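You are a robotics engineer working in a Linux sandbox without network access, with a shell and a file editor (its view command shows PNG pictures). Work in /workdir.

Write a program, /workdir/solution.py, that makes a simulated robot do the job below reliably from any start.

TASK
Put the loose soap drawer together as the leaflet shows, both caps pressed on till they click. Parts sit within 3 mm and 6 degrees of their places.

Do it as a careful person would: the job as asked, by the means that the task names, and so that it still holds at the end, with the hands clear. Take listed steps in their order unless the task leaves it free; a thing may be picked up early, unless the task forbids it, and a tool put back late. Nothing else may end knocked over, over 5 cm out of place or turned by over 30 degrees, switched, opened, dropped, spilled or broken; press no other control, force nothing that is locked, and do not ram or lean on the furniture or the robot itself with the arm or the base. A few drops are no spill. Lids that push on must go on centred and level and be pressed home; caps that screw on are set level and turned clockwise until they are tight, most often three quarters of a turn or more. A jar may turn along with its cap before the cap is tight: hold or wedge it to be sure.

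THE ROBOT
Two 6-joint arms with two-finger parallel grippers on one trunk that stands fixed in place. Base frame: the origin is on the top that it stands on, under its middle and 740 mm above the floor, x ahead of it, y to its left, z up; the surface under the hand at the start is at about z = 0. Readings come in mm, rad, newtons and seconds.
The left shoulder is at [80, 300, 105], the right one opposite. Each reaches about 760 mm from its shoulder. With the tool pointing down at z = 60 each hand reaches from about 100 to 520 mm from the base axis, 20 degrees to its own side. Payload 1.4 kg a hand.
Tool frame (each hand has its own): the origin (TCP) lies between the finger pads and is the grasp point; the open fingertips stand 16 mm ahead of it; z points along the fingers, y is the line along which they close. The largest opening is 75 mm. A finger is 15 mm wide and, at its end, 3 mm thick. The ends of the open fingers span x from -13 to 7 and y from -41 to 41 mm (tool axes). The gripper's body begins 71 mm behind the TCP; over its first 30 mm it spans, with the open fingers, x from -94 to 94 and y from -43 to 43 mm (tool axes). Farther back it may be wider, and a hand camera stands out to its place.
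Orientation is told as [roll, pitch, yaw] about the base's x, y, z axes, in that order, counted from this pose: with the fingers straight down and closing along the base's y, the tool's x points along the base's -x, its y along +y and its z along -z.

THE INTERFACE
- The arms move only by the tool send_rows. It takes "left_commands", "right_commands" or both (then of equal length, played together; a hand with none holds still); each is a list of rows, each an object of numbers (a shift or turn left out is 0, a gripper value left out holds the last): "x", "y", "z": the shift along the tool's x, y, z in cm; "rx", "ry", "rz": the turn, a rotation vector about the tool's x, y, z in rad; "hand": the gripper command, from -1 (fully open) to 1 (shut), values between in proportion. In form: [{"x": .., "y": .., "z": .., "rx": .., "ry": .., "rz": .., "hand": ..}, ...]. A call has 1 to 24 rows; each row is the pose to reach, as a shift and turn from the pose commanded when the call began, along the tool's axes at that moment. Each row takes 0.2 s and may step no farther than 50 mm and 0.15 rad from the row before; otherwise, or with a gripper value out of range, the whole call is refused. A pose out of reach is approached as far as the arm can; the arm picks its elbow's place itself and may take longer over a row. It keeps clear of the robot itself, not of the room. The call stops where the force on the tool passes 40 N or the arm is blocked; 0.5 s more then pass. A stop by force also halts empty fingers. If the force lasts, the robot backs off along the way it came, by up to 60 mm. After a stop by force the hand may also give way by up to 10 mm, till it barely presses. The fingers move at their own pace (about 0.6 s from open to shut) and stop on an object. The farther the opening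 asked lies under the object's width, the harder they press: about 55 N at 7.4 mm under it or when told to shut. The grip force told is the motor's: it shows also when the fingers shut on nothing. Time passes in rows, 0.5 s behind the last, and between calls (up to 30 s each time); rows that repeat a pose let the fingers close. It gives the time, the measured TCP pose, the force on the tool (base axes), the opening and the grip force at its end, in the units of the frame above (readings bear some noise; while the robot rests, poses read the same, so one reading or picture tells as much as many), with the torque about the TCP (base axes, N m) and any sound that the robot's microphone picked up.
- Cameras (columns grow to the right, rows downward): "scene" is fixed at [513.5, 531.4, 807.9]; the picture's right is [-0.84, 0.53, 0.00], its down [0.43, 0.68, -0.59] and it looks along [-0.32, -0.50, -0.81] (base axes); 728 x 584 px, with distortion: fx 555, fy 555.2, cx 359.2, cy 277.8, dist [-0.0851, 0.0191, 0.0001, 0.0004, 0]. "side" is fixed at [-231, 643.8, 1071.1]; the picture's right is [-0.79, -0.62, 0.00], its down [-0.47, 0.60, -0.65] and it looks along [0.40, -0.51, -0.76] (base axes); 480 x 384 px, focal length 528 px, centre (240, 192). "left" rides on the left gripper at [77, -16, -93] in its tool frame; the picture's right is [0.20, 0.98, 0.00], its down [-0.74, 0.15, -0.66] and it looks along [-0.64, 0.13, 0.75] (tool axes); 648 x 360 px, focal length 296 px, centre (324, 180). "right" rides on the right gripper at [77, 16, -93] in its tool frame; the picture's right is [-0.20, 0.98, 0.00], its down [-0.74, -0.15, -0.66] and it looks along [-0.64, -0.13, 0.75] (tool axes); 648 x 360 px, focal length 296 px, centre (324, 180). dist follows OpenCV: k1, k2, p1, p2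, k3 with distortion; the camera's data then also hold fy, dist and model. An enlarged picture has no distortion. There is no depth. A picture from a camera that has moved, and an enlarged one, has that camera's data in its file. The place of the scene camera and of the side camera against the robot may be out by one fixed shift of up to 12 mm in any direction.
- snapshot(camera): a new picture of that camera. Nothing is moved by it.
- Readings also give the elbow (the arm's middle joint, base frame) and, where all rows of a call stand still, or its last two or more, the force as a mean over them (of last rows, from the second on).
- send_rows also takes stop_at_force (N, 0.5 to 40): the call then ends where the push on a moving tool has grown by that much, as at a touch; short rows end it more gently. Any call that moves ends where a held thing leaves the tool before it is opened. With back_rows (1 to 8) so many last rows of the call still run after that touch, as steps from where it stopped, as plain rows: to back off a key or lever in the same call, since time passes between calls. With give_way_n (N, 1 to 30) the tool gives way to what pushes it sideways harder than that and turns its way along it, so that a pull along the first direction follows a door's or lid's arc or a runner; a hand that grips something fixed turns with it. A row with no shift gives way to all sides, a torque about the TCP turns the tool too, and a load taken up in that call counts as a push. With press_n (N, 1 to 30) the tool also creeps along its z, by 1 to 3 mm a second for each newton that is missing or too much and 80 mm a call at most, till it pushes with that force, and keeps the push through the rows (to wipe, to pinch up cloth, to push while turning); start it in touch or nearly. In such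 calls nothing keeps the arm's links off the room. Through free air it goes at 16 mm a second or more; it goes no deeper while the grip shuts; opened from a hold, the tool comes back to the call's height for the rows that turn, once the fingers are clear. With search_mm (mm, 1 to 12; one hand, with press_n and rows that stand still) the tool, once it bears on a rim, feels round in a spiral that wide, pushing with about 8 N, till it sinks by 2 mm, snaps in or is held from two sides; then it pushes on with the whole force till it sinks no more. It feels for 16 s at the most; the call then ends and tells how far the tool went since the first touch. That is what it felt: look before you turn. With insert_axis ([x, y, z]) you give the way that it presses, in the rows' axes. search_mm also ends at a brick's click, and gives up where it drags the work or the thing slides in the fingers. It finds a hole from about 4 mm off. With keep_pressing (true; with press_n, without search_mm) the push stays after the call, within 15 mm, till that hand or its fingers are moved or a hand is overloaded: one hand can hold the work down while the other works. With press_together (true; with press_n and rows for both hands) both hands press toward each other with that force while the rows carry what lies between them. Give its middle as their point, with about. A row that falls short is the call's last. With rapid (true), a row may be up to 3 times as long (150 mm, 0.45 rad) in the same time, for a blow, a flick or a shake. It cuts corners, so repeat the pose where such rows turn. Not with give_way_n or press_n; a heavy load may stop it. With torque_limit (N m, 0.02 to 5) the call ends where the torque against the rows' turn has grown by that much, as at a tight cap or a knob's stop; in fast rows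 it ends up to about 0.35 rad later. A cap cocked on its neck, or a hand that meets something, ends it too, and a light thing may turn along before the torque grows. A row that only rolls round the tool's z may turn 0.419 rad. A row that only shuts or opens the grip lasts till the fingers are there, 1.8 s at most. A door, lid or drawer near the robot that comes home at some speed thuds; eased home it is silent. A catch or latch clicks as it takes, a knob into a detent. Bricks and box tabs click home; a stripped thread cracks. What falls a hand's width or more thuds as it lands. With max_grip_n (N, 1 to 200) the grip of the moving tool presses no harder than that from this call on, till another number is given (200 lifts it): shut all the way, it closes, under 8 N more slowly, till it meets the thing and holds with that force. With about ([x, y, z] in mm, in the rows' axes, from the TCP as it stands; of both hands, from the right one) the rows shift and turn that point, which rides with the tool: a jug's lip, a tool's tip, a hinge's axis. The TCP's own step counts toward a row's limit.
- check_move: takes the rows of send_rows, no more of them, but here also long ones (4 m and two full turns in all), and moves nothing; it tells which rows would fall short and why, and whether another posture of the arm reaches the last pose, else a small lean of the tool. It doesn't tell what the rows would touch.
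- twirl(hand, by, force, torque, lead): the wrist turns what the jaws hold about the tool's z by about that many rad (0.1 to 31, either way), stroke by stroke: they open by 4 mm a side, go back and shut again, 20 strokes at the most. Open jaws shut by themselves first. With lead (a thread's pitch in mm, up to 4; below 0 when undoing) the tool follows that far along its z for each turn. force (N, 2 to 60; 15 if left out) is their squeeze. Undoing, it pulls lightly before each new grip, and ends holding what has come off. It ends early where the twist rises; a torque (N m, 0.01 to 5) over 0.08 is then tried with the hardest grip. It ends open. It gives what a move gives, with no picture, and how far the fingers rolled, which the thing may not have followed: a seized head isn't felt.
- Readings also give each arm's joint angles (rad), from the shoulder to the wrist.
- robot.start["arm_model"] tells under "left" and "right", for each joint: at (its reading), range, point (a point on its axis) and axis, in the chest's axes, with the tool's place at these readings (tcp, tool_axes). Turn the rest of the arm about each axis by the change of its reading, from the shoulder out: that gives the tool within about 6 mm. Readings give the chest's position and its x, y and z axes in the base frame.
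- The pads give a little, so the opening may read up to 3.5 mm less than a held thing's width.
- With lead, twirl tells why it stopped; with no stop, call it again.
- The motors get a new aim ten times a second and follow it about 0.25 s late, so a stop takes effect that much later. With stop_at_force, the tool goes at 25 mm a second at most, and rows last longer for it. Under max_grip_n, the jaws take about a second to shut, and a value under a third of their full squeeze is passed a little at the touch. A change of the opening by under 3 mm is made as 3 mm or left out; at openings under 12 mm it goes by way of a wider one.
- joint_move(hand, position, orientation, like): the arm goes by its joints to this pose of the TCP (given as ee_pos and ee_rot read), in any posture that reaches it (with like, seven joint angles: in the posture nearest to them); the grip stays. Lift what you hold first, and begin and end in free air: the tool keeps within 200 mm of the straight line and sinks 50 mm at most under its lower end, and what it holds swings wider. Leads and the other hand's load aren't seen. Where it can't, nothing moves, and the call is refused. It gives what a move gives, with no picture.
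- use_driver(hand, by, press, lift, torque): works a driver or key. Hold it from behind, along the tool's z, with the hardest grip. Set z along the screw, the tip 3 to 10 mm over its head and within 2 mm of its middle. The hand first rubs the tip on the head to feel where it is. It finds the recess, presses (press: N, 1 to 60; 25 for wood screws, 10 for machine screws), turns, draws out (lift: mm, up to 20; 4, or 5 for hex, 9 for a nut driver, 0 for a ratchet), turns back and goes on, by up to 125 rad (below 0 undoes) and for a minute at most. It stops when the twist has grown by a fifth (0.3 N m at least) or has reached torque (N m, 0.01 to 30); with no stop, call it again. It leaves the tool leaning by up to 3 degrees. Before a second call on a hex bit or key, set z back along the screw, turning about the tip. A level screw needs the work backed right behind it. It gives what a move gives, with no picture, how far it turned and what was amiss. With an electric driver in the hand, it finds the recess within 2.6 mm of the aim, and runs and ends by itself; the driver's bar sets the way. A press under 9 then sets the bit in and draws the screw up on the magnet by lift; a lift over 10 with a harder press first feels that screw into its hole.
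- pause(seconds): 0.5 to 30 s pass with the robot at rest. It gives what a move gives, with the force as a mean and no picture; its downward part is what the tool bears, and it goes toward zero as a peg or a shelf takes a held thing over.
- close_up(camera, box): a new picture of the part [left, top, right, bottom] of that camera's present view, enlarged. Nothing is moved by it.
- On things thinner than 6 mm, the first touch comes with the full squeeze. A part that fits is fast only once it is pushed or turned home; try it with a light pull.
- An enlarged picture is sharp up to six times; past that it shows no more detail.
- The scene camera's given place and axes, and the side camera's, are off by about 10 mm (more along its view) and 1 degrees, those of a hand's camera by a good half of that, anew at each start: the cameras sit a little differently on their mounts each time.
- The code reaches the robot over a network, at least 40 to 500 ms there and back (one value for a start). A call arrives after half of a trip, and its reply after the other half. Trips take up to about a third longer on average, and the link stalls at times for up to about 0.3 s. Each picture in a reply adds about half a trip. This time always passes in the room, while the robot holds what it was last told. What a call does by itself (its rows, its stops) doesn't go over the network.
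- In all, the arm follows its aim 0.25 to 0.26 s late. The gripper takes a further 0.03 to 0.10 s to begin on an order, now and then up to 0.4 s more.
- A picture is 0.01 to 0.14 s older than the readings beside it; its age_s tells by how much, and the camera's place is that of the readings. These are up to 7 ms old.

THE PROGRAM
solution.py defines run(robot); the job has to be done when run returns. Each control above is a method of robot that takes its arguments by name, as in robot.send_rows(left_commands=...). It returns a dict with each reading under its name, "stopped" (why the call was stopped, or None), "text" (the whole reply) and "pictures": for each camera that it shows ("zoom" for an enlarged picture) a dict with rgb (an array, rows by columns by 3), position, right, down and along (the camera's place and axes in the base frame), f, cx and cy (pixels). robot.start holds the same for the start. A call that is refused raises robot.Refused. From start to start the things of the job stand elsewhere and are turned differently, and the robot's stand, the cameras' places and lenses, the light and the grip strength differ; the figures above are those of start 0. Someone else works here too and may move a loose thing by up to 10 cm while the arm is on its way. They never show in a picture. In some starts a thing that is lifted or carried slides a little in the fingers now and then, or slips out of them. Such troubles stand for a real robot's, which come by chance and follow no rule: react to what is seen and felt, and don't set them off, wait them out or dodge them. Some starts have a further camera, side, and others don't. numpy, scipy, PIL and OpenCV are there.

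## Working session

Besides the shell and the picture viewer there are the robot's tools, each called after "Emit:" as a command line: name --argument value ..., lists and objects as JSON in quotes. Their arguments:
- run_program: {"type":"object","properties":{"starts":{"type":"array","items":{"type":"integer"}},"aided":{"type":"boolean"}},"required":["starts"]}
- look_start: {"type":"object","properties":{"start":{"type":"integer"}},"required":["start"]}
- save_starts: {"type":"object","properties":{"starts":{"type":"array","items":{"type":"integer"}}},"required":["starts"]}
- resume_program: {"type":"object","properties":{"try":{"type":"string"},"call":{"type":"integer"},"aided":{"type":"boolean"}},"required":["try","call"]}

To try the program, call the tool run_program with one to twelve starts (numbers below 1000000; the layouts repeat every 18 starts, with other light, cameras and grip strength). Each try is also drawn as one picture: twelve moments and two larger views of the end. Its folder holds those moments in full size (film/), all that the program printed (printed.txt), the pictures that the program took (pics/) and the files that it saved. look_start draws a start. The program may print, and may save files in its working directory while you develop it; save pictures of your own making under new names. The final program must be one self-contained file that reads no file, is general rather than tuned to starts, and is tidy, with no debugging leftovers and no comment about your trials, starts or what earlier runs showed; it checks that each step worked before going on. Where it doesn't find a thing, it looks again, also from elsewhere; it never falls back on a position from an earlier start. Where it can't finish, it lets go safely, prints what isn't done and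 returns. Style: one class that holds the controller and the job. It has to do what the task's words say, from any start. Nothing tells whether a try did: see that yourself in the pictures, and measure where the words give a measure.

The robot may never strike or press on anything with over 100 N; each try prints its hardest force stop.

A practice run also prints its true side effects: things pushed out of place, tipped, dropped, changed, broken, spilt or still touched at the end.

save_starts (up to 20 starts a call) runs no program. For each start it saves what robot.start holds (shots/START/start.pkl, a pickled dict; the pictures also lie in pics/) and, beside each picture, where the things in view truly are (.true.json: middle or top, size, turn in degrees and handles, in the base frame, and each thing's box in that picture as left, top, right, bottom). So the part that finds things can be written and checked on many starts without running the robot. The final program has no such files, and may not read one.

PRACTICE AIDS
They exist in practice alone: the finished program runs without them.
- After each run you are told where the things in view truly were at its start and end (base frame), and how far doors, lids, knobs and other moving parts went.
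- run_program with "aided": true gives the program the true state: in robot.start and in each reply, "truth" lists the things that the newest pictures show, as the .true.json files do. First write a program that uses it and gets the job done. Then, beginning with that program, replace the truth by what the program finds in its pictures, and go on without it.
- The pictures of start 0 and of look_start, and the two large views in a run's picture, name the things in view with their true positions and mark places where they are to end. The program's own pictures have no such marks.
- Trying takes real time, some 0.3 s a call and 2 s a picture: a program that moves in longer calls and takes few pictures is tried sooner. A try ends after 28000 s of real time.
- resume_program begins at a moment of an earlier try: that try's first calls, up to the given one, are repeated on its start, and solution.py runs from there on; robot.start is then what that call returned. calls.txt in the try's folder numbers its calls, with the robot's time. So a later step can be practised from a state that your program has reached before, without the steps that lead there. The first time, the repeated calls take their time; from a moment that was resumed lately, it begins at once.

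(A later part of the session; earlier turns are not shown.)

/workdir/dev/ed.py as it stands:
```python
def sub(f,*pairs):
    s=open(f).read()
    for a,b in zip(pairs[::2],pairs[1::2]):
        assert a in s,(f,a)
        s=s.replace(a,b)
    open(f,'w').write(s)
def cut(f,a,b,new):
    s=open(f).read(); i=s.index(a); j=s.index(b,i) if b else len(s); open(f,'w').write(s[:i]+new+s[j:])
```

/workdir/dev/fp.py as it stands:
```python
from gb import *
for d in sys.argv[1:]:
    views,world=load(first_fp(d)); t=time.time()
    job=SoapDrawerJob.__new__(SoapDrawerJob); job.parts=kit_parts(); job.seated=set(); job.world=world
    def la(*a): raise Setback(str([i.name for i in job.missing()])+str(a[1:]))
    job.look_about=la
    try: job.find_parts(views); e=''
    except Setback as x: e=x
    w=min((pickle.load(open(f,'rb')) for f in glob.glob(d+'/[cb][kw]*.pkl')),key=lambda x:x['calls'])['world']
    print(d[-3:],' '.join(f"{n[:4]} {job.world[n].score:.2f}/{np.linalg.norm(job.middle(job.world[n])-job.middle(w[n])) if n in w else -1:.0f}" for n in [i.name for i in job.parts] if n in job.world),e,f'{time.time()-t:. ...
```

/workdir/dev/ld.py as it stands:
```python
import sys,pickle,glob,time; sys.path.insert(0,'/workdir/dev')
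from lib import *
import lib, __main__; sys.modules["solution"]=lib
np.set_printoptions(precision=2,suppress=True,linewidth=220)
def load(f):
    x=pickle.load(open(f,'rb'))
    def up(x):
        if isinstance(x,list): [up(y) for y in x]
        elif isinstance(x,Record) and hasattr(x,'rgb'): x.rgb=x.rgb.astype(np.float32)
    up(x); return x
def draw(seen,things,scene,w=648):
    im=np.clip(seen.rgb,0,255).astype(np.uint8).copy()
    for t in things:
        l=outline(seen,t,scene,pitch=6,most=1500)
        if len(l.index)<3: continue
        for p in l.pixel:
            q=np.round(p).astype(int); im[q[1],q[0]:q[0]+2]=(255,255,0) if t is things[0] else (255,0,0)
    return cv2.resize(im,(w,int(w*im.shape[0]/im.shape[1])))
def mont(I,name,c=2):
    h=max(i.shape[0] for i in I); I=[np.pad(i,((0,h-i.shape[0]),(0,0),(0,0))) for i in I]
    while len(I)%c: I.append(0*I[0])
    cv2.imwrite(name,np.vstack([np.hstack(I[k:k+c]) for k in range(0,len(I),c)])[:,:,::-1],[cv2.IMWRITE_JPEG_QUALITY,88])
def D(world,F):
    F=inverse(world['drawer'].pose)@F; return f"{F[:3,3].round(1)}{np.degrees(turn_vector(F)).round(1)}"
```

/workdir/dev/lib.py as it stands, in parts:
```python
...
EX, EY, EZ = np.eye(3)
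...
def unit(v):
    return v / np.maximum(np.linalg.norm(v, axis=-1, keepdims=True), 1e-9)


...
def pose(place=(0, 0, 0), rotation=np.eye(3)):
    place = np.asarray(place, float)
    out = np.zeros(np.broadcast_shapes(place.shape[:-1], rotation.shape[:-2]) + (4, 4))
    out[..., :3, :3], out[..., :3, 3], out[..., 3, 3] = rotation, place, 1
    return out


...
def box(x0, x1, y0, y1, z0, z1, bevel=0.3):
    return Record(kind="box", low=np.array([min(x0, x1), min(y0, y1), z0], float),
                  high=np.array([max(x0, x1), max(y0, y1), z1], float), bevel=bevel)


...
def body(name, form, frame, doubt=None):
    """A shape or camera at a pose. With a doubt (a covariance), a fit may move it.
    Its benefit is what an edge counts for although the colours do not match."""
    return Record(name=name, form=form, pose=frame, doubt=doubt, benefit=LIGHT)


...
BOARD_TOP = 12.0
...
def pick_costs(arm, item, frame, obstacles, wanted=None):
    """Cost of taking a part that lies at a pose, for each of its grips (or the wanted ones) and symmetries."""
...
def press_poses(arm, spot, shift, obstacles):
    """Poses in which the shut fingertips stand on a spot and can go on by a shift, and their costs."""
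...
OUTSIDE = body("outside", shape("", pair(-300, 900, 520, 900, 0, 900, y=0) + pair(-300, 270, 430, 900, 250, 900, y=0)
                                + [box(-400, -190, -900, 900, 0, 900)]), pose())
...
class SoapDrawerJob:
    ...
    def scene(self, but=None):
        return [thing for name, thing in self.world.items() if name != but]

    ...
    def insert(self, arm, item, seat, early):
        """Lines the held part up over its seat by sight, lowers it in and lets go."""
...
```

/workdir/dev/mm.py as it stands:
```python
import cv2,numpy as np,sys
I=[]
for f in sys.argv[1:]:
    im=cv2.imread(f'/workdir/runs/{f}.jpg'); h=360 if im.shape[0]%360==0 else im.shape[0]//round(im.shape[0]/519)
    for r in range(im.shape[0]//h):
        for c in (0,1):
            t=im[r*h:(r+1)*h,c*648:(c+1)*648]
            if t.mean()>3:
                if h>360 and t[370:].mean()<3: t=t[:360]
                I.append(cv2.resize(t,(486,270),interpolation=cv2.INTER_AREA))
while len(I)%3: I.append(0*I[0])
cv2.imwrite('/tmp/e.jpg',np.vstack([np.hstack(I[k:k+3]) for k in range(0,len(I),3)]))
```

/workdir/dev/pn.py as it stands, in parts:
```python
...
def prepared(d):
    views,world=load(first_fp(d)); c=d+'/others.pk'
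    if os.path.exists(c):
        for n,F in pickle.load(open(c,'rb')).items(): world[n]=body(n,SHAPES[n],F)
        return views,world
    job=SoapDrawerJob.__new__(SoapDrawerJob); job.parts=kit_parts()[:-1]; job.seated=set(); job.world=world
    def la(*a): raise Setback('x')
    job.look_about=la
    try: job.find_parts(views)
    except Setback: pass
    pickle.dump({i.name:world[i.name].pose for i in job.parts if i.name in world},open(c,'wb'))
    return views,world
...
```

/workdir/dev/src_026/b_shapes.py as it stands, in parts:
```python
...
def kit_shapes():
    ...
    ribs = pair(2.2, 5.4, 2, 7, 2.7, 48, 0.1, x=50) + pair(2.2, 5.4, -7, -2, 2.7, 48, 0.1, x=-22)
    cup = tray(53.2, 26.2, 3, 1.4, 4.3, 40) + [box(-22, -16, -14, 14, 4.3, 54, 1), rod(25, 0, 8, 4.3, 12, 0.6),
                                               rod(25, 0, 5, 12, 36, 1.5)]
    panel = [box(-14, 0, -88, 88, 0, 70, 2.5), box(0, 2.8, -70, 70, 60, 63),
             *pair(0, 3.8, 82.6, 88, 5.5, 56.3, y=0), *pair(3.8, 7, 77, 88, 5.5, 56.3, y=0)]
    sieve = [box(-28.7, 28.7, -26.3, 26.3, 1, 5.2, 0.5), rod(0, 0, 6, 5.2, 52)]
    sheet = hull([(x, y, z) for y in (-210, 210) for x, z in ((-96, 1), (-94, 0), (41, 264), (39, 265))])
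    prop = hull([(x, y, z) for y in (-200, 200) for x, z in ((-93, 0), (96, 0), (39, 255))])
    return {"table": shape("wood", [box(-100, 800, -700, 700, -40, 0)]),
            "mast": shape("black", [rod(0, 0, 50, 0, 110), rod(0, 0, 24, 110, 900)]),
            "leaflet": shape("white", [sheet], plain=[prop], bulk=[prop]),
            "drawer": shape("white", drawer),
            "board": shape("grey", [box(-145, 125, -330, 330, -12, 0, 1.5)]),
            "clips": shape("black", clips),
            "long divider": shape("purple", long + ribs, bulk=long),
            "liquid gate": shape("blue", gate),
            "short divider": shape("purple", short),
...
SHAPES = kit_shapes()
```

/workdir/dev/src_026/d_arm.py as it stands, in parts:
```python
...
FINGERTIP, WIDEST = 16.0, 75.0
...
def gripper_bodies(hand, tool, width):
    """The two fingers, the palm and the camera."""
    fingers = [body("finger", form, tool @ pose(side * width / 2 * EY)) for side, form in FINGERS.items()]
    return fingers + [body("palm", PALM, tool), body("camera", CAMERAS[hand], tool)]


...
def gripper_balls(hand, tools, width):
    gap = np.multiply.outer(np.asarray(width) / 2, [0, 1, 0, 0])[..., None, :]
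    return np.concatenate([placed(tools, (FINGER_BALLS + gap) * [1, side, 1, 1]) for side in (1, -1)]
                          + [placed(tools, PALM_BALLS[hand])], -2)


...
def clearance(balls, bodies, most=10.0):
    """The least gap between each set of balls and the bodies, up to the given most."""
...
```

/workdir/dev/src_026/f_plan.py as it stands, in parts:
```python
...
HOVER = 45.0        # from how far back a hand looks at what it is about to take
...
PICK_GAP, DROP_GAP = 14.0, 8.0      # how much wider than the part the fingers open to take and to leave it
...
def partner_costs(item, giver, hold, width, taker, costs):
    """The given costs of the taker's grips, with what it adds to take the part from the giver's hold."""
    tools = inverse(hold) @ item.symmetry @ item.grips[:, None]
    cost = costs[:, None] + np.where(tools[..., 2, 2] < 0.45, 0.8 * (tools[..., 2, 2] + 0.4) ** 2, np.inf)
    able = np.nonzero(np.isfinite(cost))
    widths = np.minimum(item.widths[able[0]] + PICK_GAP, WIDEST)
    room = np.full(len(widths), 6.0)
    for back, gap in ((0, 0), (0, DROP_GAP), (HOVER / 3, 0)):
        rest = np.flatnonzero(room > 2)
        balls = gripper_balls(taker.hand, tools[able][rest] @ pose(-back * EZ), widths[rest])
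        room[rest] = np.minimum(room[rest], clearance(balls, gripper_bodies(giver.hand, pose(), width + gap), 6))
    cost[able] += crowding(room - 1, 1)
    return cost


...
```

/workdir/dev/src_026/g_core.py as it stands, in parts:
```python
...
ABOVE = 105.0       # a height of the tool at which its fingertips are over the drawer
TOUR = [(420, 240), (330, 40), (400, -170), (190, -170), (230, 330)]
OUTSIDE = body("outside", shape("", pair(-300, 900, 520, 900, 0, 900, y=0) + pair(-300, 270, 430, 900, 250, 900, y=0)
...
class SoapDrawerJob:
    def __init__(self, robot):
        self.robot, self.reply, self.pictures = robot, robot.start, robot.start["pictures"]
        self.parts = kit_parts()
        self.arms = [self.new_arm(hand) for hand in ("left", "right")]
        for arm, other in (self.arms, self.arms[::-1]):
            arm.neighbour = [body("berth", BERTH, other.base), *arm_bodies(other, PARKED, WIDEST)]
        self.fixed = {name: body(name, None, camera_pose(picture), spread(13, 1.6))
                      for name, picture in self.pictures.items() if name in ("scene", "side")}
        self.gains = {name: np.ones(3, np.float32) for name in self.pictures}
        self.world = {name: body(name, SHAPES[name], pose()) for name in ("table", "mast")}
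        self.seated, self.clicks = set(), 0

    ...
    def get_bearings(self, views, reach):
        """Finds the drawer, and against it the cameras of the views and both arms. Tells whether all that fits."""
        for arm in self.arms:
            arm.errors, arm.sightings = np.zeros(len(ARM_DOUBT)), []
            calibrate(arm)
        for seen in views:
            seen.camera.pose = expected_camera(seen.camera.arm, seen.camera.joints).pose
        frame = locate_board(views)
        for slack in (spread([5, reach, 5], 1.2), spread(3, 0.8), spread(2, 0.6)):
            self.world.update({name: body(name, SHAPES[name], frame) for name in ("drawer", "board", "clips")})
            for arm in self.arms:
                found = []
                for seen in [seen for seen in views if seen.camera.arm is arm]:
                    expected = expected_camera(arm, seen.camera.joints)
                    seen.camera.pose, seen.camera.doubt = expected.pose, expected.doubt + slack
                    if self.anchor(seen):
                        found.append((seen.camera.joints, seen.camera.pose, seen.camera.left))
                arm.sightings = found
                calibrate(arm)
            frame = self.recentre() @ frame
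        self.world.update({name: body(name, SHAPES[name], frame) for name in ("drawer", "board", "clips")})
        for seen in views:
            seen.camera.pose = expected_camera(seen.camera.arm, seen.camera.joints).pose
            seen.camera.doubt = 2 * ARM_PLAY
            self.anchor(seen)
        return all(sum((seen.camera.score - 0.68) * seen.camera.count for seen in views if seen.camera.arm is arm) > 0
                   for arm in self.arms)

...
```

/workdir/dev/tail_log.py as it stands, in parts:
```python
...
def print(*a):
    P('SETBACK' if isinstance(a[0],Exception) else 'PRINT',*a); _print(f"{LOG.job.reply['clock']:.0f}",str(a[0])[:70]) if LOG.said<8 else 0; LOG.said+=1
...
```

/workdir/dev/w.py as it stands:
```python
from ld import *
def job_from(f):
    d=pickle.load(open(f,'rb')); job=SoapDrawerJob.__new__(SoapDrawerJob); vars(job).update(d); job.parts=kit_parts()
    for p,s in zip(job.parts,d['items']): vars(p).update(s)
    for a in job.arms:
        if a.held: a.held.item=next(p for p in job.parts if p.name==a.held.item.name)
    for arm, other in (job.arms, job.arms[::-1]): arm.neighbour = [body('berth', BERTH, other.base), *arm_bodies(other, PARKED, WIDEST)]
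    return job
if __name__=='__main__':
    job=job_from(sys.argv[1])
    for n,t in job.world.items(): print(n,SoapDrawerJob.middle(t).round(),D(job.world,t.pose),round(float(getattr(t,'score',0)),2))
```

View /tmp/e.jpg

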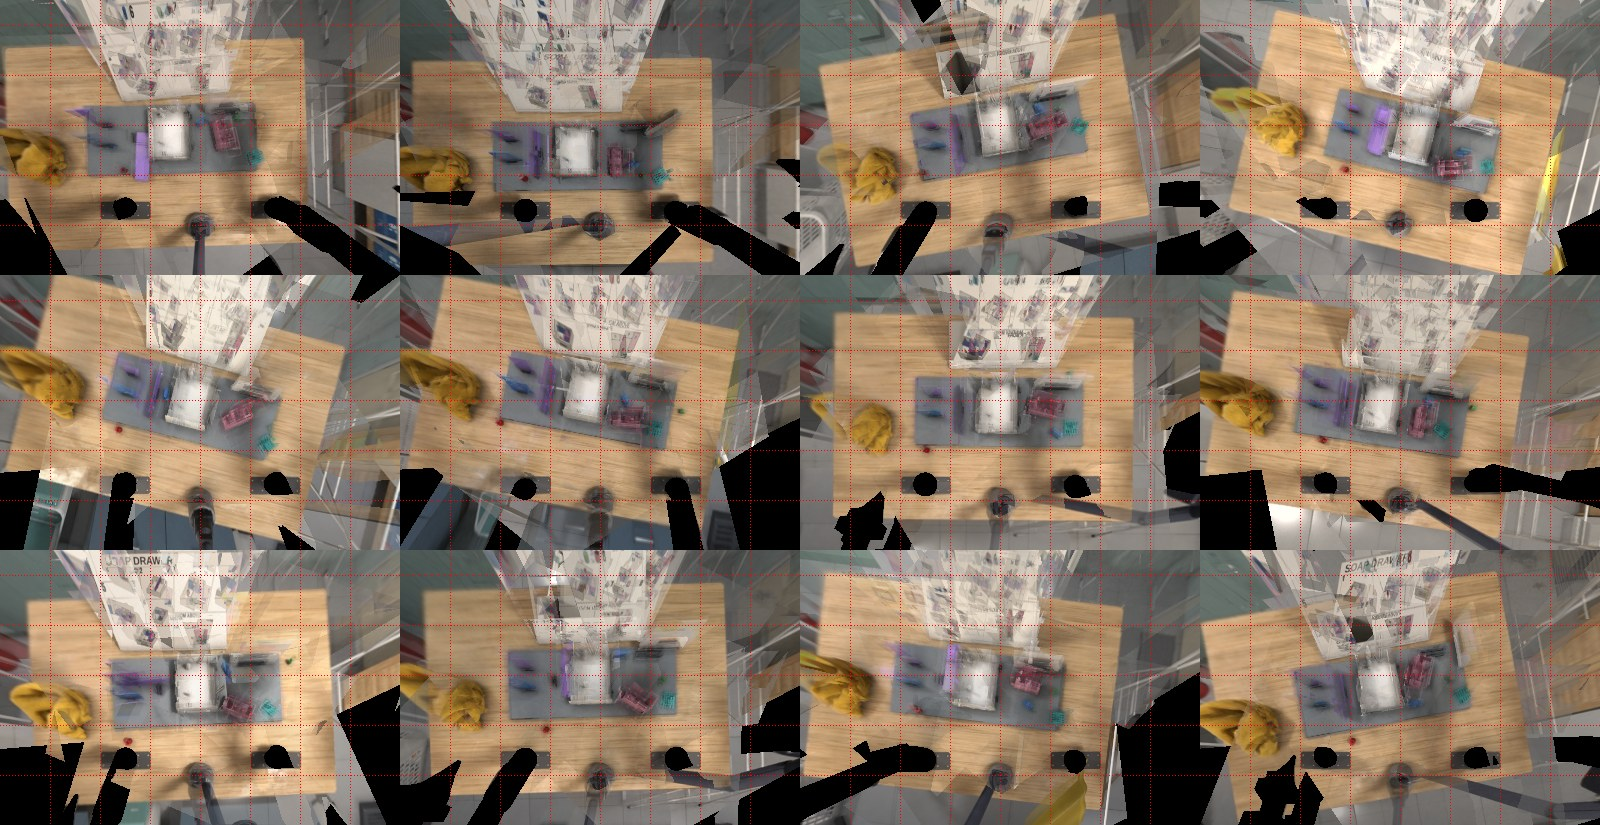

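```bash
cd /workdir && grep -n '"table"\|SURFACES' src/*.py && cat dev/gb.py && python - <<'E'
import sys; sys.path.insert(0,'dev')
from ed import *
sub('src/b_shapes.py','[box(-100, 800, -700, 700, -40, 0)]','[box(-480, 365, -520, 650, -52, -12)]')
sub('src/g_core.py','''        self.world = {name: body(name, SHAPES[name], pose()) for name in ("table", "mast")}
''','''        self.world = {name: body(name, SHAPES[name], pose(place))
                      for name, place in (("table", (350, 0, BOARD_TOP)), ("mast", (0, 0, 0)))}
''','''            self.world.update({name: body(name, SHAPES[name], frame) for name in ("drawer", "board", "clips")})
            for arm''','''            self.world.update({name: body(name, SHAPES[name], frame) for name in FIXTURES})
            for arm''','''        self.world.update({name: body(name, SHAPES[name], frame) for name in ("drawer", "board", "clips")})
''','''        self.world.update({name: body(name, SHAPES[name], frame) for name in FIXTURES})
''','''TOUR = [''','''FIXTURES = ("table", "drawer", "board", "clips")      # all given in the drawer's frame
TOUR = [''')
sub('src/f_plan.py','''    widths = np.minimum(item.widths[able[0]] + PICK_GAP, WIDEST)
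    room = np.full(len(widths), 6.0)
    for back, gap in ((0, 0), (0, DROP_GAP), (HOVER / 3, 0)):
        rest = np.flatnonzero(room > 2)
        balls = gripper_balls(taker.hand, tools[able][rest] @ pose(-back * EZ), widths[rest])
        room[rest] = np.minimum(room[rest], clearance(balls, gripper_bodies(giver.hand, pose(), width + gap), 6))
''','''    widths, room = item.widths[able[0]], np.full(len(able[0]), 6.0)
    for back, taking, giving in ((0, PICK_GAP, 0), (0, 0, 0), (0, 0, DROP_GAP), (HOVER / 3, PICK_GAP, 0)):
        rest = np.flatnonzero(room > 2)
        balls = gripper_balls(taker.hand, tools[able][rest] @ pose(-back * EZ), np.minimum(widths[rest] + taking, WIDEST))
        room[rest] = np.minimum(room[rest], clearance(balls, gripper_bodies(giver.hand, pose(), width + giving), 6))
''')
E
dev/build.sh; cat src/d_arm.py
```

```text
src/b_shapes.py:49:    return {"table": shape("wood", [box(-100, 800, -700, 700, -40, 0)]),
src/f_plan.py:7:SURFACES = ("table", "board")
src/f_plan.py:132:    if thing.name not in (*SURFACES, "drawer"):
src/f_plan.py:241:    room = np.minimum(clearance(balls, [thing for thing in obstacles if thing.name not in SURFACES], 25),
src/g_core.py:28:        self.world = {name: body(name, SHAPES[name], pose()) for name in ("table", "mast")}
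import sys; sys.path.insert(0,'/workdir/dev')
from w import *
import re
def first_fp(d): return min(glob.glob(d+'/fp*.pkl'),key=lambda f:int(re.findall(r'fp(\d+)',f)[0]))
def reset(f):
    views,world=load(f)
    job=SoapDrawerJob.__new__(SoapDrawerJob); job.parts=[]; job.seated=set()
    job.world={n:world[n] for n in('table','mast')}
    fixed=[v for v in views if v.camera.name not in('left','right')]
    views=[v for v in views if v.camera.name in('left','right')]
    job.arms=[[v.camera.arm for v in views if v.camera.name==n][0] for n in('left','right')]
    for a in job.arms: a.errors=0*a.errors; a.sightings=[]; a.slip=pose(); calibrate(a)
    for v in views: v.camera.pose=tool_at(v.camera.arm,v.camera.joints)@v.camera.arm.mount
    return job,views,world
if __name__=='__main__':
    reps=int(sys.argv[1])
    for d in sys.argv[2:]:
        for rep in range(reps):
            job,views,world=reset(first_fp(d)); t=time.time()
            lib.CHANCE.bit_generator.state=np.random.default_rng(rep).bit_generator.state
            fr=locate_board(views)
            lib.CHANCE.bit_generator.state=np.random.default_rng(rep).bit_generator.state
            try: e="" if job.get_bearings(views,10) else "BAD"
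            except Setback as x: e=str(x)
            print(d[-12:],'board',D(job.world,fr),'vs run',D(world,job.world['drawer'].pose),' '.join(f"{v.camera.score:.2f}/{v.camera.count}" for v in views),f'{time.time()-t:.0f}s',e,flush=True)
# ---------------------------------------------------------------- the arm
# Joints are counted alike on both arms: swivel, shoulder, elbow, wrist pitch, wrist yaw, roll.

OUTSET, UPPER_ARM, FOREARM, KINK, DROP = 20.0, 264.0, 252.2, 0.2401, 74.0
WRIST = np.array([-44.0, 0.0, -166.3])
LIMITS = np.array([[-2.3, -1.536, 0.55, -1.536, -1.45, -2.059], [2.3, 2.059, 3.0, 1.536, 1.45, 2.059]])
JOINT_AXES = np.array([EZ, EY, EY, EY, EX, EZ])
JOINT_STEPS = np.array([0 * EZ, OUTSET * EX, UPPER_ARM * EZ, FOREARM * (turn(-KINK * EY) @ EZ), -DROP * EZ, 0 * EZ])
FINGERTIP, WIDEST = 16.0, 75.0
NO_LOAD = np.zeros((0, 4))


def droop(arm, angles):
    """How far the joints give under the arm's weight, which their readings do not show."""
    pitch = angles[..., 1:4].sum(-1) - np.pi
    give = np.zeros(angles.shape)
    give[..., 1], give[..., 3] = 0.005 * np.sin(angles[..., 1]), -0.010 * np.sin(pitch)
    give[..., 4] = -0.0085 * np.sin(angles[..., 4]) * np.cos(pitch)
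    return arm.soft * give


def joints_for(arm, tool):
    """The joint readings that bring the tool to these poses; not numbers where the arm is too short."""
    tool = inverse(arm.base) @ tool
    x, y, z = np.moveaxis(tool[..., :3, :3] @ WRIST + tool[..., :3, 3], -1, 0)
    swivel = np.arctan2(y, x)
    m = turn(-swivel[..., None] * EZ) @ tool[..., :3, :3] @ DOWN
    pitch = np.arctan2(m[..., 0, 2], m[..., 2, 2])
    out, up = np.hypot(x, y) - OUTSET + DROP * np.sin(pitch), z + DROP * np.cos(pitch)
    cosine = (out ** 2 + up ** 2 - UPPER_ARM ** 2 - FOREARM ** 2) / (2 * UPPER_ARM * FOREARM)
    bend = np.arccos(np.where(np.abs(cosine) < 1, cosine, np.nan))
    shoulder = np.arctan2(out, up) - np.arctan2(FOREARM * np.sin(bend), UPPER_ARM + FOREARM * np.cos(bend))
    angles = np.stack([swivel, shoulder, bend + KINK, pitch + np.pi - shoulder - bend - KINK,
                       np.arcsin(np.clip(-m[..., 1, 2], -1, 1)), np.arctan2(m[..., 1, 0], m[..., 1, 1])], -1)
    return angles - droop(arm, angles) - arm.offsets


def leeway(joints):
    """Angle to the nearest joint limit; below zero where a pose is out of reach."""
    return np.nan_to_num(np.minimum(joints - LIMITS[0], LIMITS[1] - joints).min(-1), nan=-1.0)


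def links(arm, joints):
    """Frames of the six links and, last, of the tool."""
    angles = joints + arm.offsets + droop(arm, joints + arm.offsets) - [0, 0, 0, np.pi, 0, 0]
    frame, frames = arm.base, []
    for index, (axis, step) in enumerate(zip(JOINT_AXES, JOINT_STEPS)):
        frame = frame @ pose(step, turn(angles[..., index, None] * axis))
        frames.append(frame)
    return np.stack(frames + [frame @ pose(-DOWN @ WRIST, DOWN)], -3)


def tool_at(arm, joints):
    return links(arm, joints)[..., -1, :, :]


def finger_shape(side):
    """A finger whose pad lies in the tool's plane y = 0."""
    def piece(*levels):
        return hull([(x, side * y, z) for z, back, inner, outer in levels for x in (back, 6.8) for y in (inner, outer)])
    tip, knee, flare, root = (16, -5.2, 0, 2.7), (-11, -28.7, 0.5, 7.5), (-38, -54, 2.6, 18.6), (-52, -90, 2.6, 26)
    return shape("black", [piece(tip, knee), piece(knee, flare)],
                 plain=[piece(flare, root), box(-97, 7, side * 2.6, side * 26, -71, -52)])


def camera_shape(side):
    stalk = hull([(x, y + dy, z + dz) for x, y, z in ((-20, 0, -122), (72, 17 * side, -108))
                  for dy in (-5, 5) for dz in (-5, 5)])
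    return shape("black", [stalk, box(70, 100, 17 * side - 14, 17 * side + 14, -120, -92)])


def beads(*lines):
    """Balls (place and radius) strung along lines, each given as its two ends and a count."""
    return np.vstack([np.linspace(a, b, count) for a, b, count in lines])


def finger_balls():
    near = [((x0, y0, 16, 0), (x1, y1, -11, 0), 7) for x0, x1 in ((6.8, 6.8), (0.8, -11), (-5.2, -28.7))
            for y0, y1 in ((0, 0.5), (2.7, 7.5))]
    far = [((x0, y0, -16, 1.5), (x1, y1, -40, 2.5), 5) for x0, x1 in ((6, 6), (-12, -24), (-33, -56))
           for y0, y1 in ((2, 5), (9, 18))]
    return beads(*near, *far, ((-64, 8, -50, 6), (-92, 8, -57, 6), 4), ((-64, 20, -50, 7), (-92, 20, -58, 8), 4),
                 ((0, 16, -57, 13), (-48, 16, -57, 13), 4))


def palm_balls(side):
    return beads(*[((-5, y, -78, 17), (-85, y, -78, 17), 4) for y in (-32, 0, 32)],
                 ((-44, 0, -110, 36), (-44, 0, -170, 38), 3), ((0, 3 * side, -119, 11), (84, 17 * side, -106, 11), 6),
                 ((84, 17 * side, -105, 27), (84, 17 * side, -105, 27), 1))


FINGERS, FINGER_BALLS = {side: finger_shape(side) for side in (1, -1)}, finger_balls()
PALM = shape("black", [box(-97, 7, -43, 43, -88, -66), rod(-44, 0, 29, -195, -88), box(-94, -70, -16, 16, -108, -88)])
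CAMERAS = {"left": camera_shape(-1), "right": camera_shape(1)}
PALM_BALLS = {"left": palm_balls(-1), "right": palm_balls(1)}
LINKS = [shape("white", [solid]) for solid in (rod(5, 0, 48, -105, 40), rod(0, 0, 40, -35, 300),
                                               box(-92, 35, -36, 36, -35, 275), box(-35, 78, -36, 36, -106, 35))]
LINK_BALLS = {1: beads(((0, 0, 130, 42), (0, 0, 264, 50), 3)), 2: beads(((-45, 0, 45, 50), (-60, 0, 245, 46), 5)),
              3: beads(((20, 0, -30, 48), (45, 0, -74, 44), 2))}


def gripper_bodies(hand, tool, width):
    """The two fingers, the palm and the camera."""
    fingers = [body("finger", form, tool @ pose(side * width / 2 * EY)) for side, form in FINGERS.items()]
    return fingers + [body("palm", PALM, tool), body("camera", CAMERAS[hand], tool)]


def arm_bodies(arm, joints, width):
    frames = links(arm, joints)
    return gripper_bodies(arm.hand, frames[-1], width) + [body("link", *link) for link in zip(LINKS, frames)]


def placed(frames, balls):
    points = apply(frames, balls[..., :3])
    return np.concatenate([points, np.broadcast_to(balls[..., 3:], points.shape[:-1] + (1,))], -1)


def gripper_balls(hand, tools, width):
    gap = np.multiply.outer(np.asarray(width) / 2, [0, 1, 0, 0])[..., None, :]
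    return np.concatenate([placed(tools, (FINGER_BALLS + gap) * [1, side, 1, 1]) for side in (1, -1)]
                          + [placed(tools, PALM_BALLS[hand])], -2)


def arm_balls(arm, joints, width, load=NO_LOAD):
    """Balls that fill the moving arm and the load in its tool frame."""
    frames = np.moveaxis(links(arm, joints), -3, 0)
    return np.concatenate([gripper_balls(arm.hand, frames[-1], width), placed(frames[-1], load)]
                          + [placed(frames[index], balls) for index, balls in LINK_BALLS.items()], -2)


def clearance(balls, bodies, most=10.0):
    """The least gap between each set of balls and the bodies, up to the given most."""
    points, radii = balls[..., :3].reshape(-1, 3).astype(np.float32), balls[..., 3].ravel()
    least = np.full(len(points), float(most))
    for thing in bodies if len(points) else ():
        form, back = thing.form, inverse(thing.pose).astype(np.float32)
        x, y, z = np.abs(back[:3, :3] @ points.T + (back[:3, 3] - form.middle).astype(np.float32)[:, None])
        half = (form.high - form.low) / 2
        near = np.flatnonzero(np.maximum(np.maximum(x - half[0], y - half[1]), z - half[2]) < radii + most)
        if len(near):
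            least[near] = np.minimum(least[near], gaps(form.solids, apply(back, points[near])) - radii[near])
    return least.reshape(balls.shape[:-1]).min(-1)


def room_for(arm, joints, widths, obstacles, most, load=NO_LOAD):
    """For rows of joint angles: the arm's least gap to the obstacles and, where it is folded, to itself."""
    room, folded = clearance(arm_balls(arm, joints, widths, load), obstacles, most), joints[:, 2] > 1.9
    frames, widths = links(arm, joints[folded]), np.broadcast_to(widths, len(joints))[folded]
    for index, link in enumerate(LINKS[:2]):
        balls = gripper_balls(arm.hand, inverse(frames[:, index]) @ frames[:, -1], widths)
        room[folded] = np.minimum(room[folded], clearance(balls, [body("link", link, pose())], most + 7) - 7)
    return room


# ---------------------------------------------------------------- calibration of an arm by its camera

ARM_DOUBT = np.r_[7.0, 7.0, 3.5, np.radians([0.6, 0.6, 1.6, 0.8, 1.2, 3.5, 1.2, 3.0]), [0.5] * 3, [0.008] * 3]
ARM_PLAY = spread(0.7, 0.2)


def erring(arm, errors):
    """The arm with a shift of its starting place, a lean of its foot, offsets of its joints and of its camera."""
    guess = Record(base=pose(rotation=turn(np.r_[errors[3:5], 0])), offsets=errors[5:11], soft=True,
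                   mount=nudged(pose(), errors[11:]) @ arm.seen_mount)
    guess.base[:3, 3] = tool_at(arm.nominal, arm.first)[:3, 3] + errors[:3] - tool_at(guess, arm.first)[:3, 3]
    return guess


def steps_to(frames, goals):
    turns = goals[..., :3, :3] @ np.swapaxes(frames[..., :3, :3], -1, -2)
    return np.concatenate([goals[..., :3, 3] - frames[..., :3, 3],
                           (turns[..., [2, 0, 1], [1, 2, 0]] - turns[..., [1, 2, 0], [2, 0, 1]]) / 2], -1)


def camera_rates(arm, joints):
    """The camera's poses at these readings, and how they change with the arm's errors."""
    tries = arm.errors + np.vstack([np.zeros(len(ARM_DOUBT)), 1e-4 * np.eye(len(ARM_DOUBT))])
    guesses = [erring(arm, errors) for errors in tries]
    frames = np.array([tool_at(guess, joints) @ guess.mount for guess in guesses])
    return frames[0], np.moveaxis(steps_to(frames[0], frames[1:]), 0, -1) / 1e-4


def calibrate(arm):
    """Fits the arm's errors to all the places where its camera has been found."""
    firm = np.diag(ARM_DOUBT ** -2.0)
    arm.doubt = np.linalg.inv(firm)
    if arm.sightings:
        joints, found, left = (np.array(column) for column in zip(*arm.sightings))
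        sure = np.linalg.inv(left + ARM_PLAY)
        for slack in (400, 60, 12, 12):
            frames, rates = camera_rates(arm, joints)
            miss = steps_to(frames, found)
            trust = sure / (1 + np.einsum("ni,nij,nj->n", miss, sure, miss) / slack)[:, None, None]
            arm.doubt = np.linalg.inv(firm + np.einsum("nia,nij,njb->ab", rates, trust, rates))
            arm.errors = arm.errors + arm.doubt @ (np.einsum("nia,nij,nj->a", rates, trust, miss) - firm @ arm.errors)
    vars(arm).update(vars(erring(arm, arm.errors)))


def expected_camera(arm, joints):
    frame, rate = camera_rates(arm, joints)
    return body(arm.hand, None, frame, rate @ arm.doubt @ rate.T + 2 * ARM_PLAY)
```

```bash
cd /workdir/dev && python - <<'E'
from ed import *
sub('pn.py',"c=d+'/others.pk'\n","c=d+'/others.pk'; world['table']=body('table',SHAPES['table'],world['drawer'].pose)\n")
sub('fp.py',"t=time.time()\n","t=time.time(); world['table']=body('table',SHAPES['table'],world['drawer'].pose)\n")
E
(python pn.py 3 ../runs/026_start* > /tmp/a.txt &  python pn.py 3 ../runs/025_start* ../runs/024_start2*  > /tmp/b.txt; wait); cat /tmp/a.txt /tmp/b.txt
```

```text
026_start234 L 0 tilt  0 |    2mm t  1 0.93/431 l21 |    2mm t  1 0.93/431 l52 |    2mm t  1 0.93/431 l21 4s
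026_start235 L 1 tilt  8 |    3mm t  8 0.90/533 l47 |    2mm t  8 0.89/533 l44 |    2mm t  8 0.89/533 l43 3s
026_start239 L 5 tilt  0 |    1mm t  1 0.95/316 l35 |    1mm t  1 0.95/316 l35 |    1mm t  1 0.95/316 l35 3s
026_start241 L 7 tilt  0 |    2mm t  0 0.94/315 l16 |    2mm t  0 0.94/315 l15 |    2mm t  0 0.94/315 l16 3s
026_start242 L 8 tilt  0 |    2mm t  0 0.93/419 l42 |    2mm t  0 0.94/419 l42 |    2mm t  0 0.94/419 l42 4s
026_start243 L 9 tilt  0 |    1mm t  0 0.92/281 l20 |    1mm t  0 0.92/281 l21 |    1mm t  0 0.92/281 l23 4s
026_start244 L10 tilt  0 |    1mm t  1 0.94/428 l33 |    1mm t  1 0.94/428 l32 |    1mm t  1 0.94/428 l32 3s
026_start245 L11 tilt  0 |    2mm t  1 0.93/361 l22 |    2mm t  1 0.94/361 l13 |    1mm t  1 0.93/361 l20 3s
026_start247 L13 tilt  0 |    1mm t  1 0.92/384 l39 |    1mm t  1 0.92/384 l39 |    1mm t  1 0.92/384 l38 4s
026_start248 L14 tilt  0 |    0mm t  0 0.95/382 l32 |    0mm t  0 0.95/382 l31 |    0mm t  0 0.95/382 l31 3s
025_start218 L 2 tilt  0 |    0mm t  1 0.88/621 l67 |    0mm t  1 0.88/621 l69 |    0mm t  1 0.88/621 l68 3s
025_start219 L 3 tilt  0 |    0mm t  0 0.89/330 l20 |    0mm t  0 0.89/330 l21 |    1mm t  0 0.88/329 l17 3s
025_start220 L 4 tilt  0 |    1mm t  0 0.94/434 l57 |    1mm t  0 0.94/434 l53 |    1mm t  0 0.94/434 l53 3s
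025_start221 L 5 tilt  0 |    1mm t  0 0.94/352 l47 |    1mm t  0 0.94/352 l47 |    1mm t  0 0.93/351 l54 3s
025_start222 L 6 tilt  0 |    1mm t  1 0.94/389 l37 |    1mm t  1 0.94/388 l39 |    1mm t  1 0.94/389 l37 4s
025_start231 L15 tilt  0 |    1mm t  0 0.94/393 l25 |    1mm t  0 0.94/393 l25 |    1mm t  0 0.94/391 l25 4s
025_start232 L16 tilt  0 |    2mm t  1 0.96/298 l13 |    2mm t  1 0.96/298 l13 |    2mm t  1 0.95/297 l14 2s
025_start233 L17 tilt  0 |    1mm t  1 0.91/485 l63 |    1mm t  1 0.91/485 l63 |    1mm t  1 0.91/485 l63 3s
024_start223 L 7 tilt  0 |    2mm t  0 0.90/302 l27 |    2mm t  0 0.90/302 l26 |    2mm t  0 0.90/302 l25 3s
024_start226 L10 tilt  0 |    1mm t  1 0.96/279 l16 |    1mm t  1 0.96/279 l17 |    1mm t  1 0.96/279 l16 3s
024_start227 L11 tilt  0 |    2mm t  0 0.90/355 l19 |    2mm t  0 0.90/346 l24 |    2mm t  0 0.90/355 l20 3s
024_start228 L12 tilt  0 |    2mm t  1 0.94/370 l16 |    2mm t  1 0.94/369 l20 |    2mm t  1 0.94/370 l16 3s
024_start229 L13 tilt  0 |    1mm t  0 0.95/369 l41 |    1mm t  0 0.95/369 l41 |    1mm t  0 0.95/369 l41 3s
024_start230 L14 tilt  0 |    1mm t  0 0.95/399 l39 |    1mm t  0 0.95/399 l39 |    1mm t  0 0.95/399 l38 3s
```

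```bash
cd /workdir && grep -n "level float" runs/026_start247/log.txt | head -30 | cut -c1-200; grep -n "tight\|TIGHT\|drag" runs/026_start247/log.txt | head -30 | cut -c1-200; for r in runs/02[2-6]_start*; do echo $r $(grep -c TIGHT $r/log.txt) $(grep -c " drag" $r/log.txt) $(grep TIGHT $r/log.txt | awk '{print $4,$5}' | tr '\n' ' '); done | grep -v " 0 0"
```

```text
284: 729.0#362   i52 level float 0.81/183 lead inf
285: 729.0#362  inspected level float [-193.1  281.   -13.9][   0.9   -0.1 -176.9] 0.81 inf
289: 729.0#362   take left level float [-2. -1. 16.] [ 0.15  0.09 -0.98] 24.0 ('TIGHT', array([-13.,  -5.,  21.]), array([ 0.42,  0.06, -0.9 ]))
298: 756.4#373 SETBACK the left hand has not got hold of the level float
303: 767.1#380   i55 level float 0.99/145 lead inf
304: 767.1#380  inspected level float [-213.5  268.8  -12.3][-0.1  0.6 23.4] 0.99 inf
311: 767.1#380 SETBACK the level float cannot be reached
315: 789.8#386   i56 level float 0.73/135 lead inf
316: 789.8#386  inspected level float [-214.4  267.8  -11. ][ 0.3  0.2 23.4] 0.73 inf
323: 789.8#386 SETBACK the level float cannot be reached
327: 811.5#392   i57 level float 0.99/129 lead inf
328: 811.5#392  inspected level float [-214.5  268.3  -11.3][ 0.2  0.5 23.4] 0.99 inf
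335: 811.5#392 SETBACK the level float cannot be reached
339: 833.8#398   i58 level float 0.75/133 lead inf
340: 833.8#398  inspected level float [-214.5  267.1  -10.2][0.5 0.2 1.2] 0.75 inf
347: 833.8#398 SETBACK the level float cannot be reached
351: 855.5#404   i59 level float 1.00/137 lead inf
352: 855.5#404  inspected level float [-213.7  268.5  -11.9][ 0.2  0.3 80. ] 1.0 inf
359: 855.5#404 SETBACK the level float cannot be reached
363: 884.9#411   i60 level float 0.72/156 lead inf
364: 884.9#411  inspected level float [-213.2  267.6   -9.6][  -0.5    1.2 -156.7] 0.72 inf
371: 884.9#411 SETBACK the level float cannot be reached
375: 914.6#418   i61 level float 1.00/144 lead inf
376: 914.6#418  inspected level float [-214.1  267.8  -11.2][ -0.1   0.6 -23.1] 1.0 inf
383: 914.6#418 SETBACK the level float cannot be reached
387: 936.8#424   i62 level float 0.61/138 lead inf
388: 936.8#424  inspected level float [-214.3  267.4  -11.5][ -0.    0.2 -23.1] 0.61 inf
395: 936.8#424 SETBACK the level float cannot be reached
397: 960.6#426 PRINT Not done: level float, front panel
287: 729.0#362   tight left 1 15 1.8 [0. 0. 0.] 24.0
288: 729.0#362   tight right 1 15 1.5 [0. 0. 0.] 24.0
289: 729.0#362   take left level float [-2. -1. 16.] [ 0.15  0.09 -0.98] 24.0 ('TIGHT', array([-13.,  -5.,  21.]), array([ 0.42,  0.06, -0.9 ]))
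306: 767.1#380   tight left 1 15 -4.5 [0. 0. 0.] 24.0
307: 767.1#380   tight right 1 15 -1.4 [0. 0. 0.] 24.0
308: 767.1#380   tight left 128 15 2.4 [ 21. -21.   0.] 24.0
309: 767.1#380   tight right 128 15 2.6 [ 16. -39.   0.] 24.0
310: 767.1#380   drag
318: 789.8#386   tight left 1 15 -6.3 [0. 0. 0.] 24.0
319: 789.8#386   tight right 1 15 -1.1 [0. 0. 0.] 24.0
320: 789.8#386   tight left 128 15 2.3 [ 17. -17.   0.] 24.0
321: 789.8#386   tight right 128 15 2.2 [ 11. -28.   0.] 24.0
322: 789.8#386   drag
330: 811.5#392   tight left 1 15 -4.0 [0. 0. 0.] 24.0
331: 811.5#392   tight right 1 15 -1.3 [0. 0. 0.] 24.0
332: 811.5#392   tight left 128 15 2.6 [36.  0.  0.] 24.0
333: 811.5#392   tight right 128 15 2.4 [ 30. -30.   0.] 24.0
334: 811.5#392   drag
342: 833.8#398   tight left 1 15 -0.4 [0. 0. 0.] 24.0
343: 833.8#398   tight right 1 15 -1.5 [0. 0. 0.] 24.0
344: 833.8#398   tight left 128 15 2.6 [ 28. -11.   0.] 24.0
345: 833.8#398   tight right 128 15 2.6 [ 28. -11.   0.] 24.0
346: 833.8#398   drag
354: 855.5#404   tight left 1 15 -4.9 [0. 0. 0.] 24.0
355: 855.5#404   tight right 1 15 -1.0 [0. 0. 0.] 24.0
356: 855.5#404   tight left 128 15 2.6 [ 21. -21.   0.] 24.0
357: 855.5#404   tight right 128 15 2.6 [ 25. -25.   0.] 24.0
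358: 855.5#404   drag
366: 884.9#411   tight left 1 15 -2.5 [0. 0. 0.] 24.0
367: 884.9#411   tight right 1 15 -0.7 [0. 0. 0.] 24.0
runs/022_start187 1 0 long divider
runs/022_start189 1 0 liquid gate
runs/022_start194 2 1 long divider long divider
runs/022_start195 1 0 long divider
runs/022_start198 1 0 long divider
runs/022_start201 1 0 liquid gate
runs/023_start198 1 0 long divider
runs/024_start223 2 0 long divider short divider
runs/024_start229 1 0 level float
runs/024_start230 1 3 long divider
runs/025_start219 1 0 liquid gate
runs/025_start221 8 0 front panel front panel front panel front panel front panel front panel front panel front panel
runs/025_start231 1 0 long divider
runs/026_start234 1 0 long divider
runs/026_start235 3 1 front panel front panel front panel
runs/026_start241 1 0 long divider
runs/026_start242 1 0 long divider
runs/026_start247 1 8 level float
runs/026_start248 1 0 long divider
```

```bash
cd /workdir/dev && cat > fl.py <<'E'
from w import *
job=job_from('../runs/026_start247/ck362.pkl'); item=job.parts[7]
print([a.base[:3,3] for a in job.arms], job.world[item.name].pose[:3,3])
obs=job.scene(item.name)+[OUTSIDE]
for x in range(170,99,-10):
    s=f'{x:4d}'
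    for y in range(360,179,-20):
        if np.hypot(x-62,y-300)<58: s+='       .      '; continue
        F=pose([x,y,0]); c=[pick_costs(a,item,F,obs).min() for a in job.arms]
        sh=20*unit(np.array([x-60,y-300,0.]))
        p=[press_poses(a,np.array([x,y,22.]),sh,obs)[1].min() for a in job.arms]
        s+=' |'+''.join(f'{v:3.0f}' if np.isfinite(v) else '  -' for v in c+p)
    print(s,flush=True)
E
python -W ignore fl.py; python mm.py 2>/dev/null; ls ../runs/026_start247/m5*.jpg
```

```text
[array([ 68.79, 294.15, 103.72]), array([  69.55, -302.77,  102.36])] [140.12 286.54  -1.9 ]
 170 |  0  -  0  - |  1  -  0  - |  -  -  0  8 |  3  -  0  7 |  2  -  0  4 |  1  4  0  3 |  0  3  0  2 |  0  2  0  2 |  0  1  0  1 |  0  1  0  0
 160 |  1  -  0  - |  -  -  1  - |  -  -  0  8 |  -  -  1  6 |  2  6  1  4 |  1  5  0  2 |  0  2  0  2 |  0  2  0  1 |  0  1  0  1 |  0  1  0  0
 150 |  2  -  0  - |  -  -  1  - |  -  -  1  7 |  -  -  1  6 |  -  -  1  5 |  1  -  1  3 |  1  -  0  2 |  0  2  0  1 |  0  1  0  1 |  0  1  0  0
 140 |  -  -  1  - |  -  -  1  - |  -  -  2  - |  -  -  2  - |  -  -  2  - |  -  -  2  3 |  1  -  1  2 |  0  4  0  1 |  0  2  0  1 |  0  1  0  1
 130 |  -  -  1  - |  -  -  2  - |  -  -  4  - |  -  -  -  - |  -  -  -  - |  -  -  2  9 |  -  -  1  3 |  1  4  0  1 |  0  2  0  1 |  0  1  0  0
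 120 |  -  -  2  - |  -  -  4  - |  -  -  -  - |  -  -  -  - |  -  -  -  - |  -  -  -  - |  -  -  2  3 |  1  4  1  1 |  0  2  0  1 |  0  1  0  0
 110 |  -  -  4  - |  -  -  -  -       .             .             .       |  -  -  -  - |  -  -  3  - |  2  4  1  1 |  1  2  0  1 |  0  1  0  0
 100 |  -  -  6  -       .             .             .             .             .       |  -  -  -  - |  -  5  1  2 |  1  3  0  1 |  0  1  0  0
../runs/026_start247/m5.jpg
../runs/026_start247/m50.jpg
../runs/026_start247/m51.jpg
../runs/026_start247/m52.jpg
../runs/026_start247/m53.jpg
../runs/026_start247/m54.jpg
../runs/026_start247/m55.jpg
../runs/026_start247/m56.jpg
../runs/026_start247/m57.jpg
../runs/026_start247/m58.jpg
../runs/026_start247/m59.jpg
```

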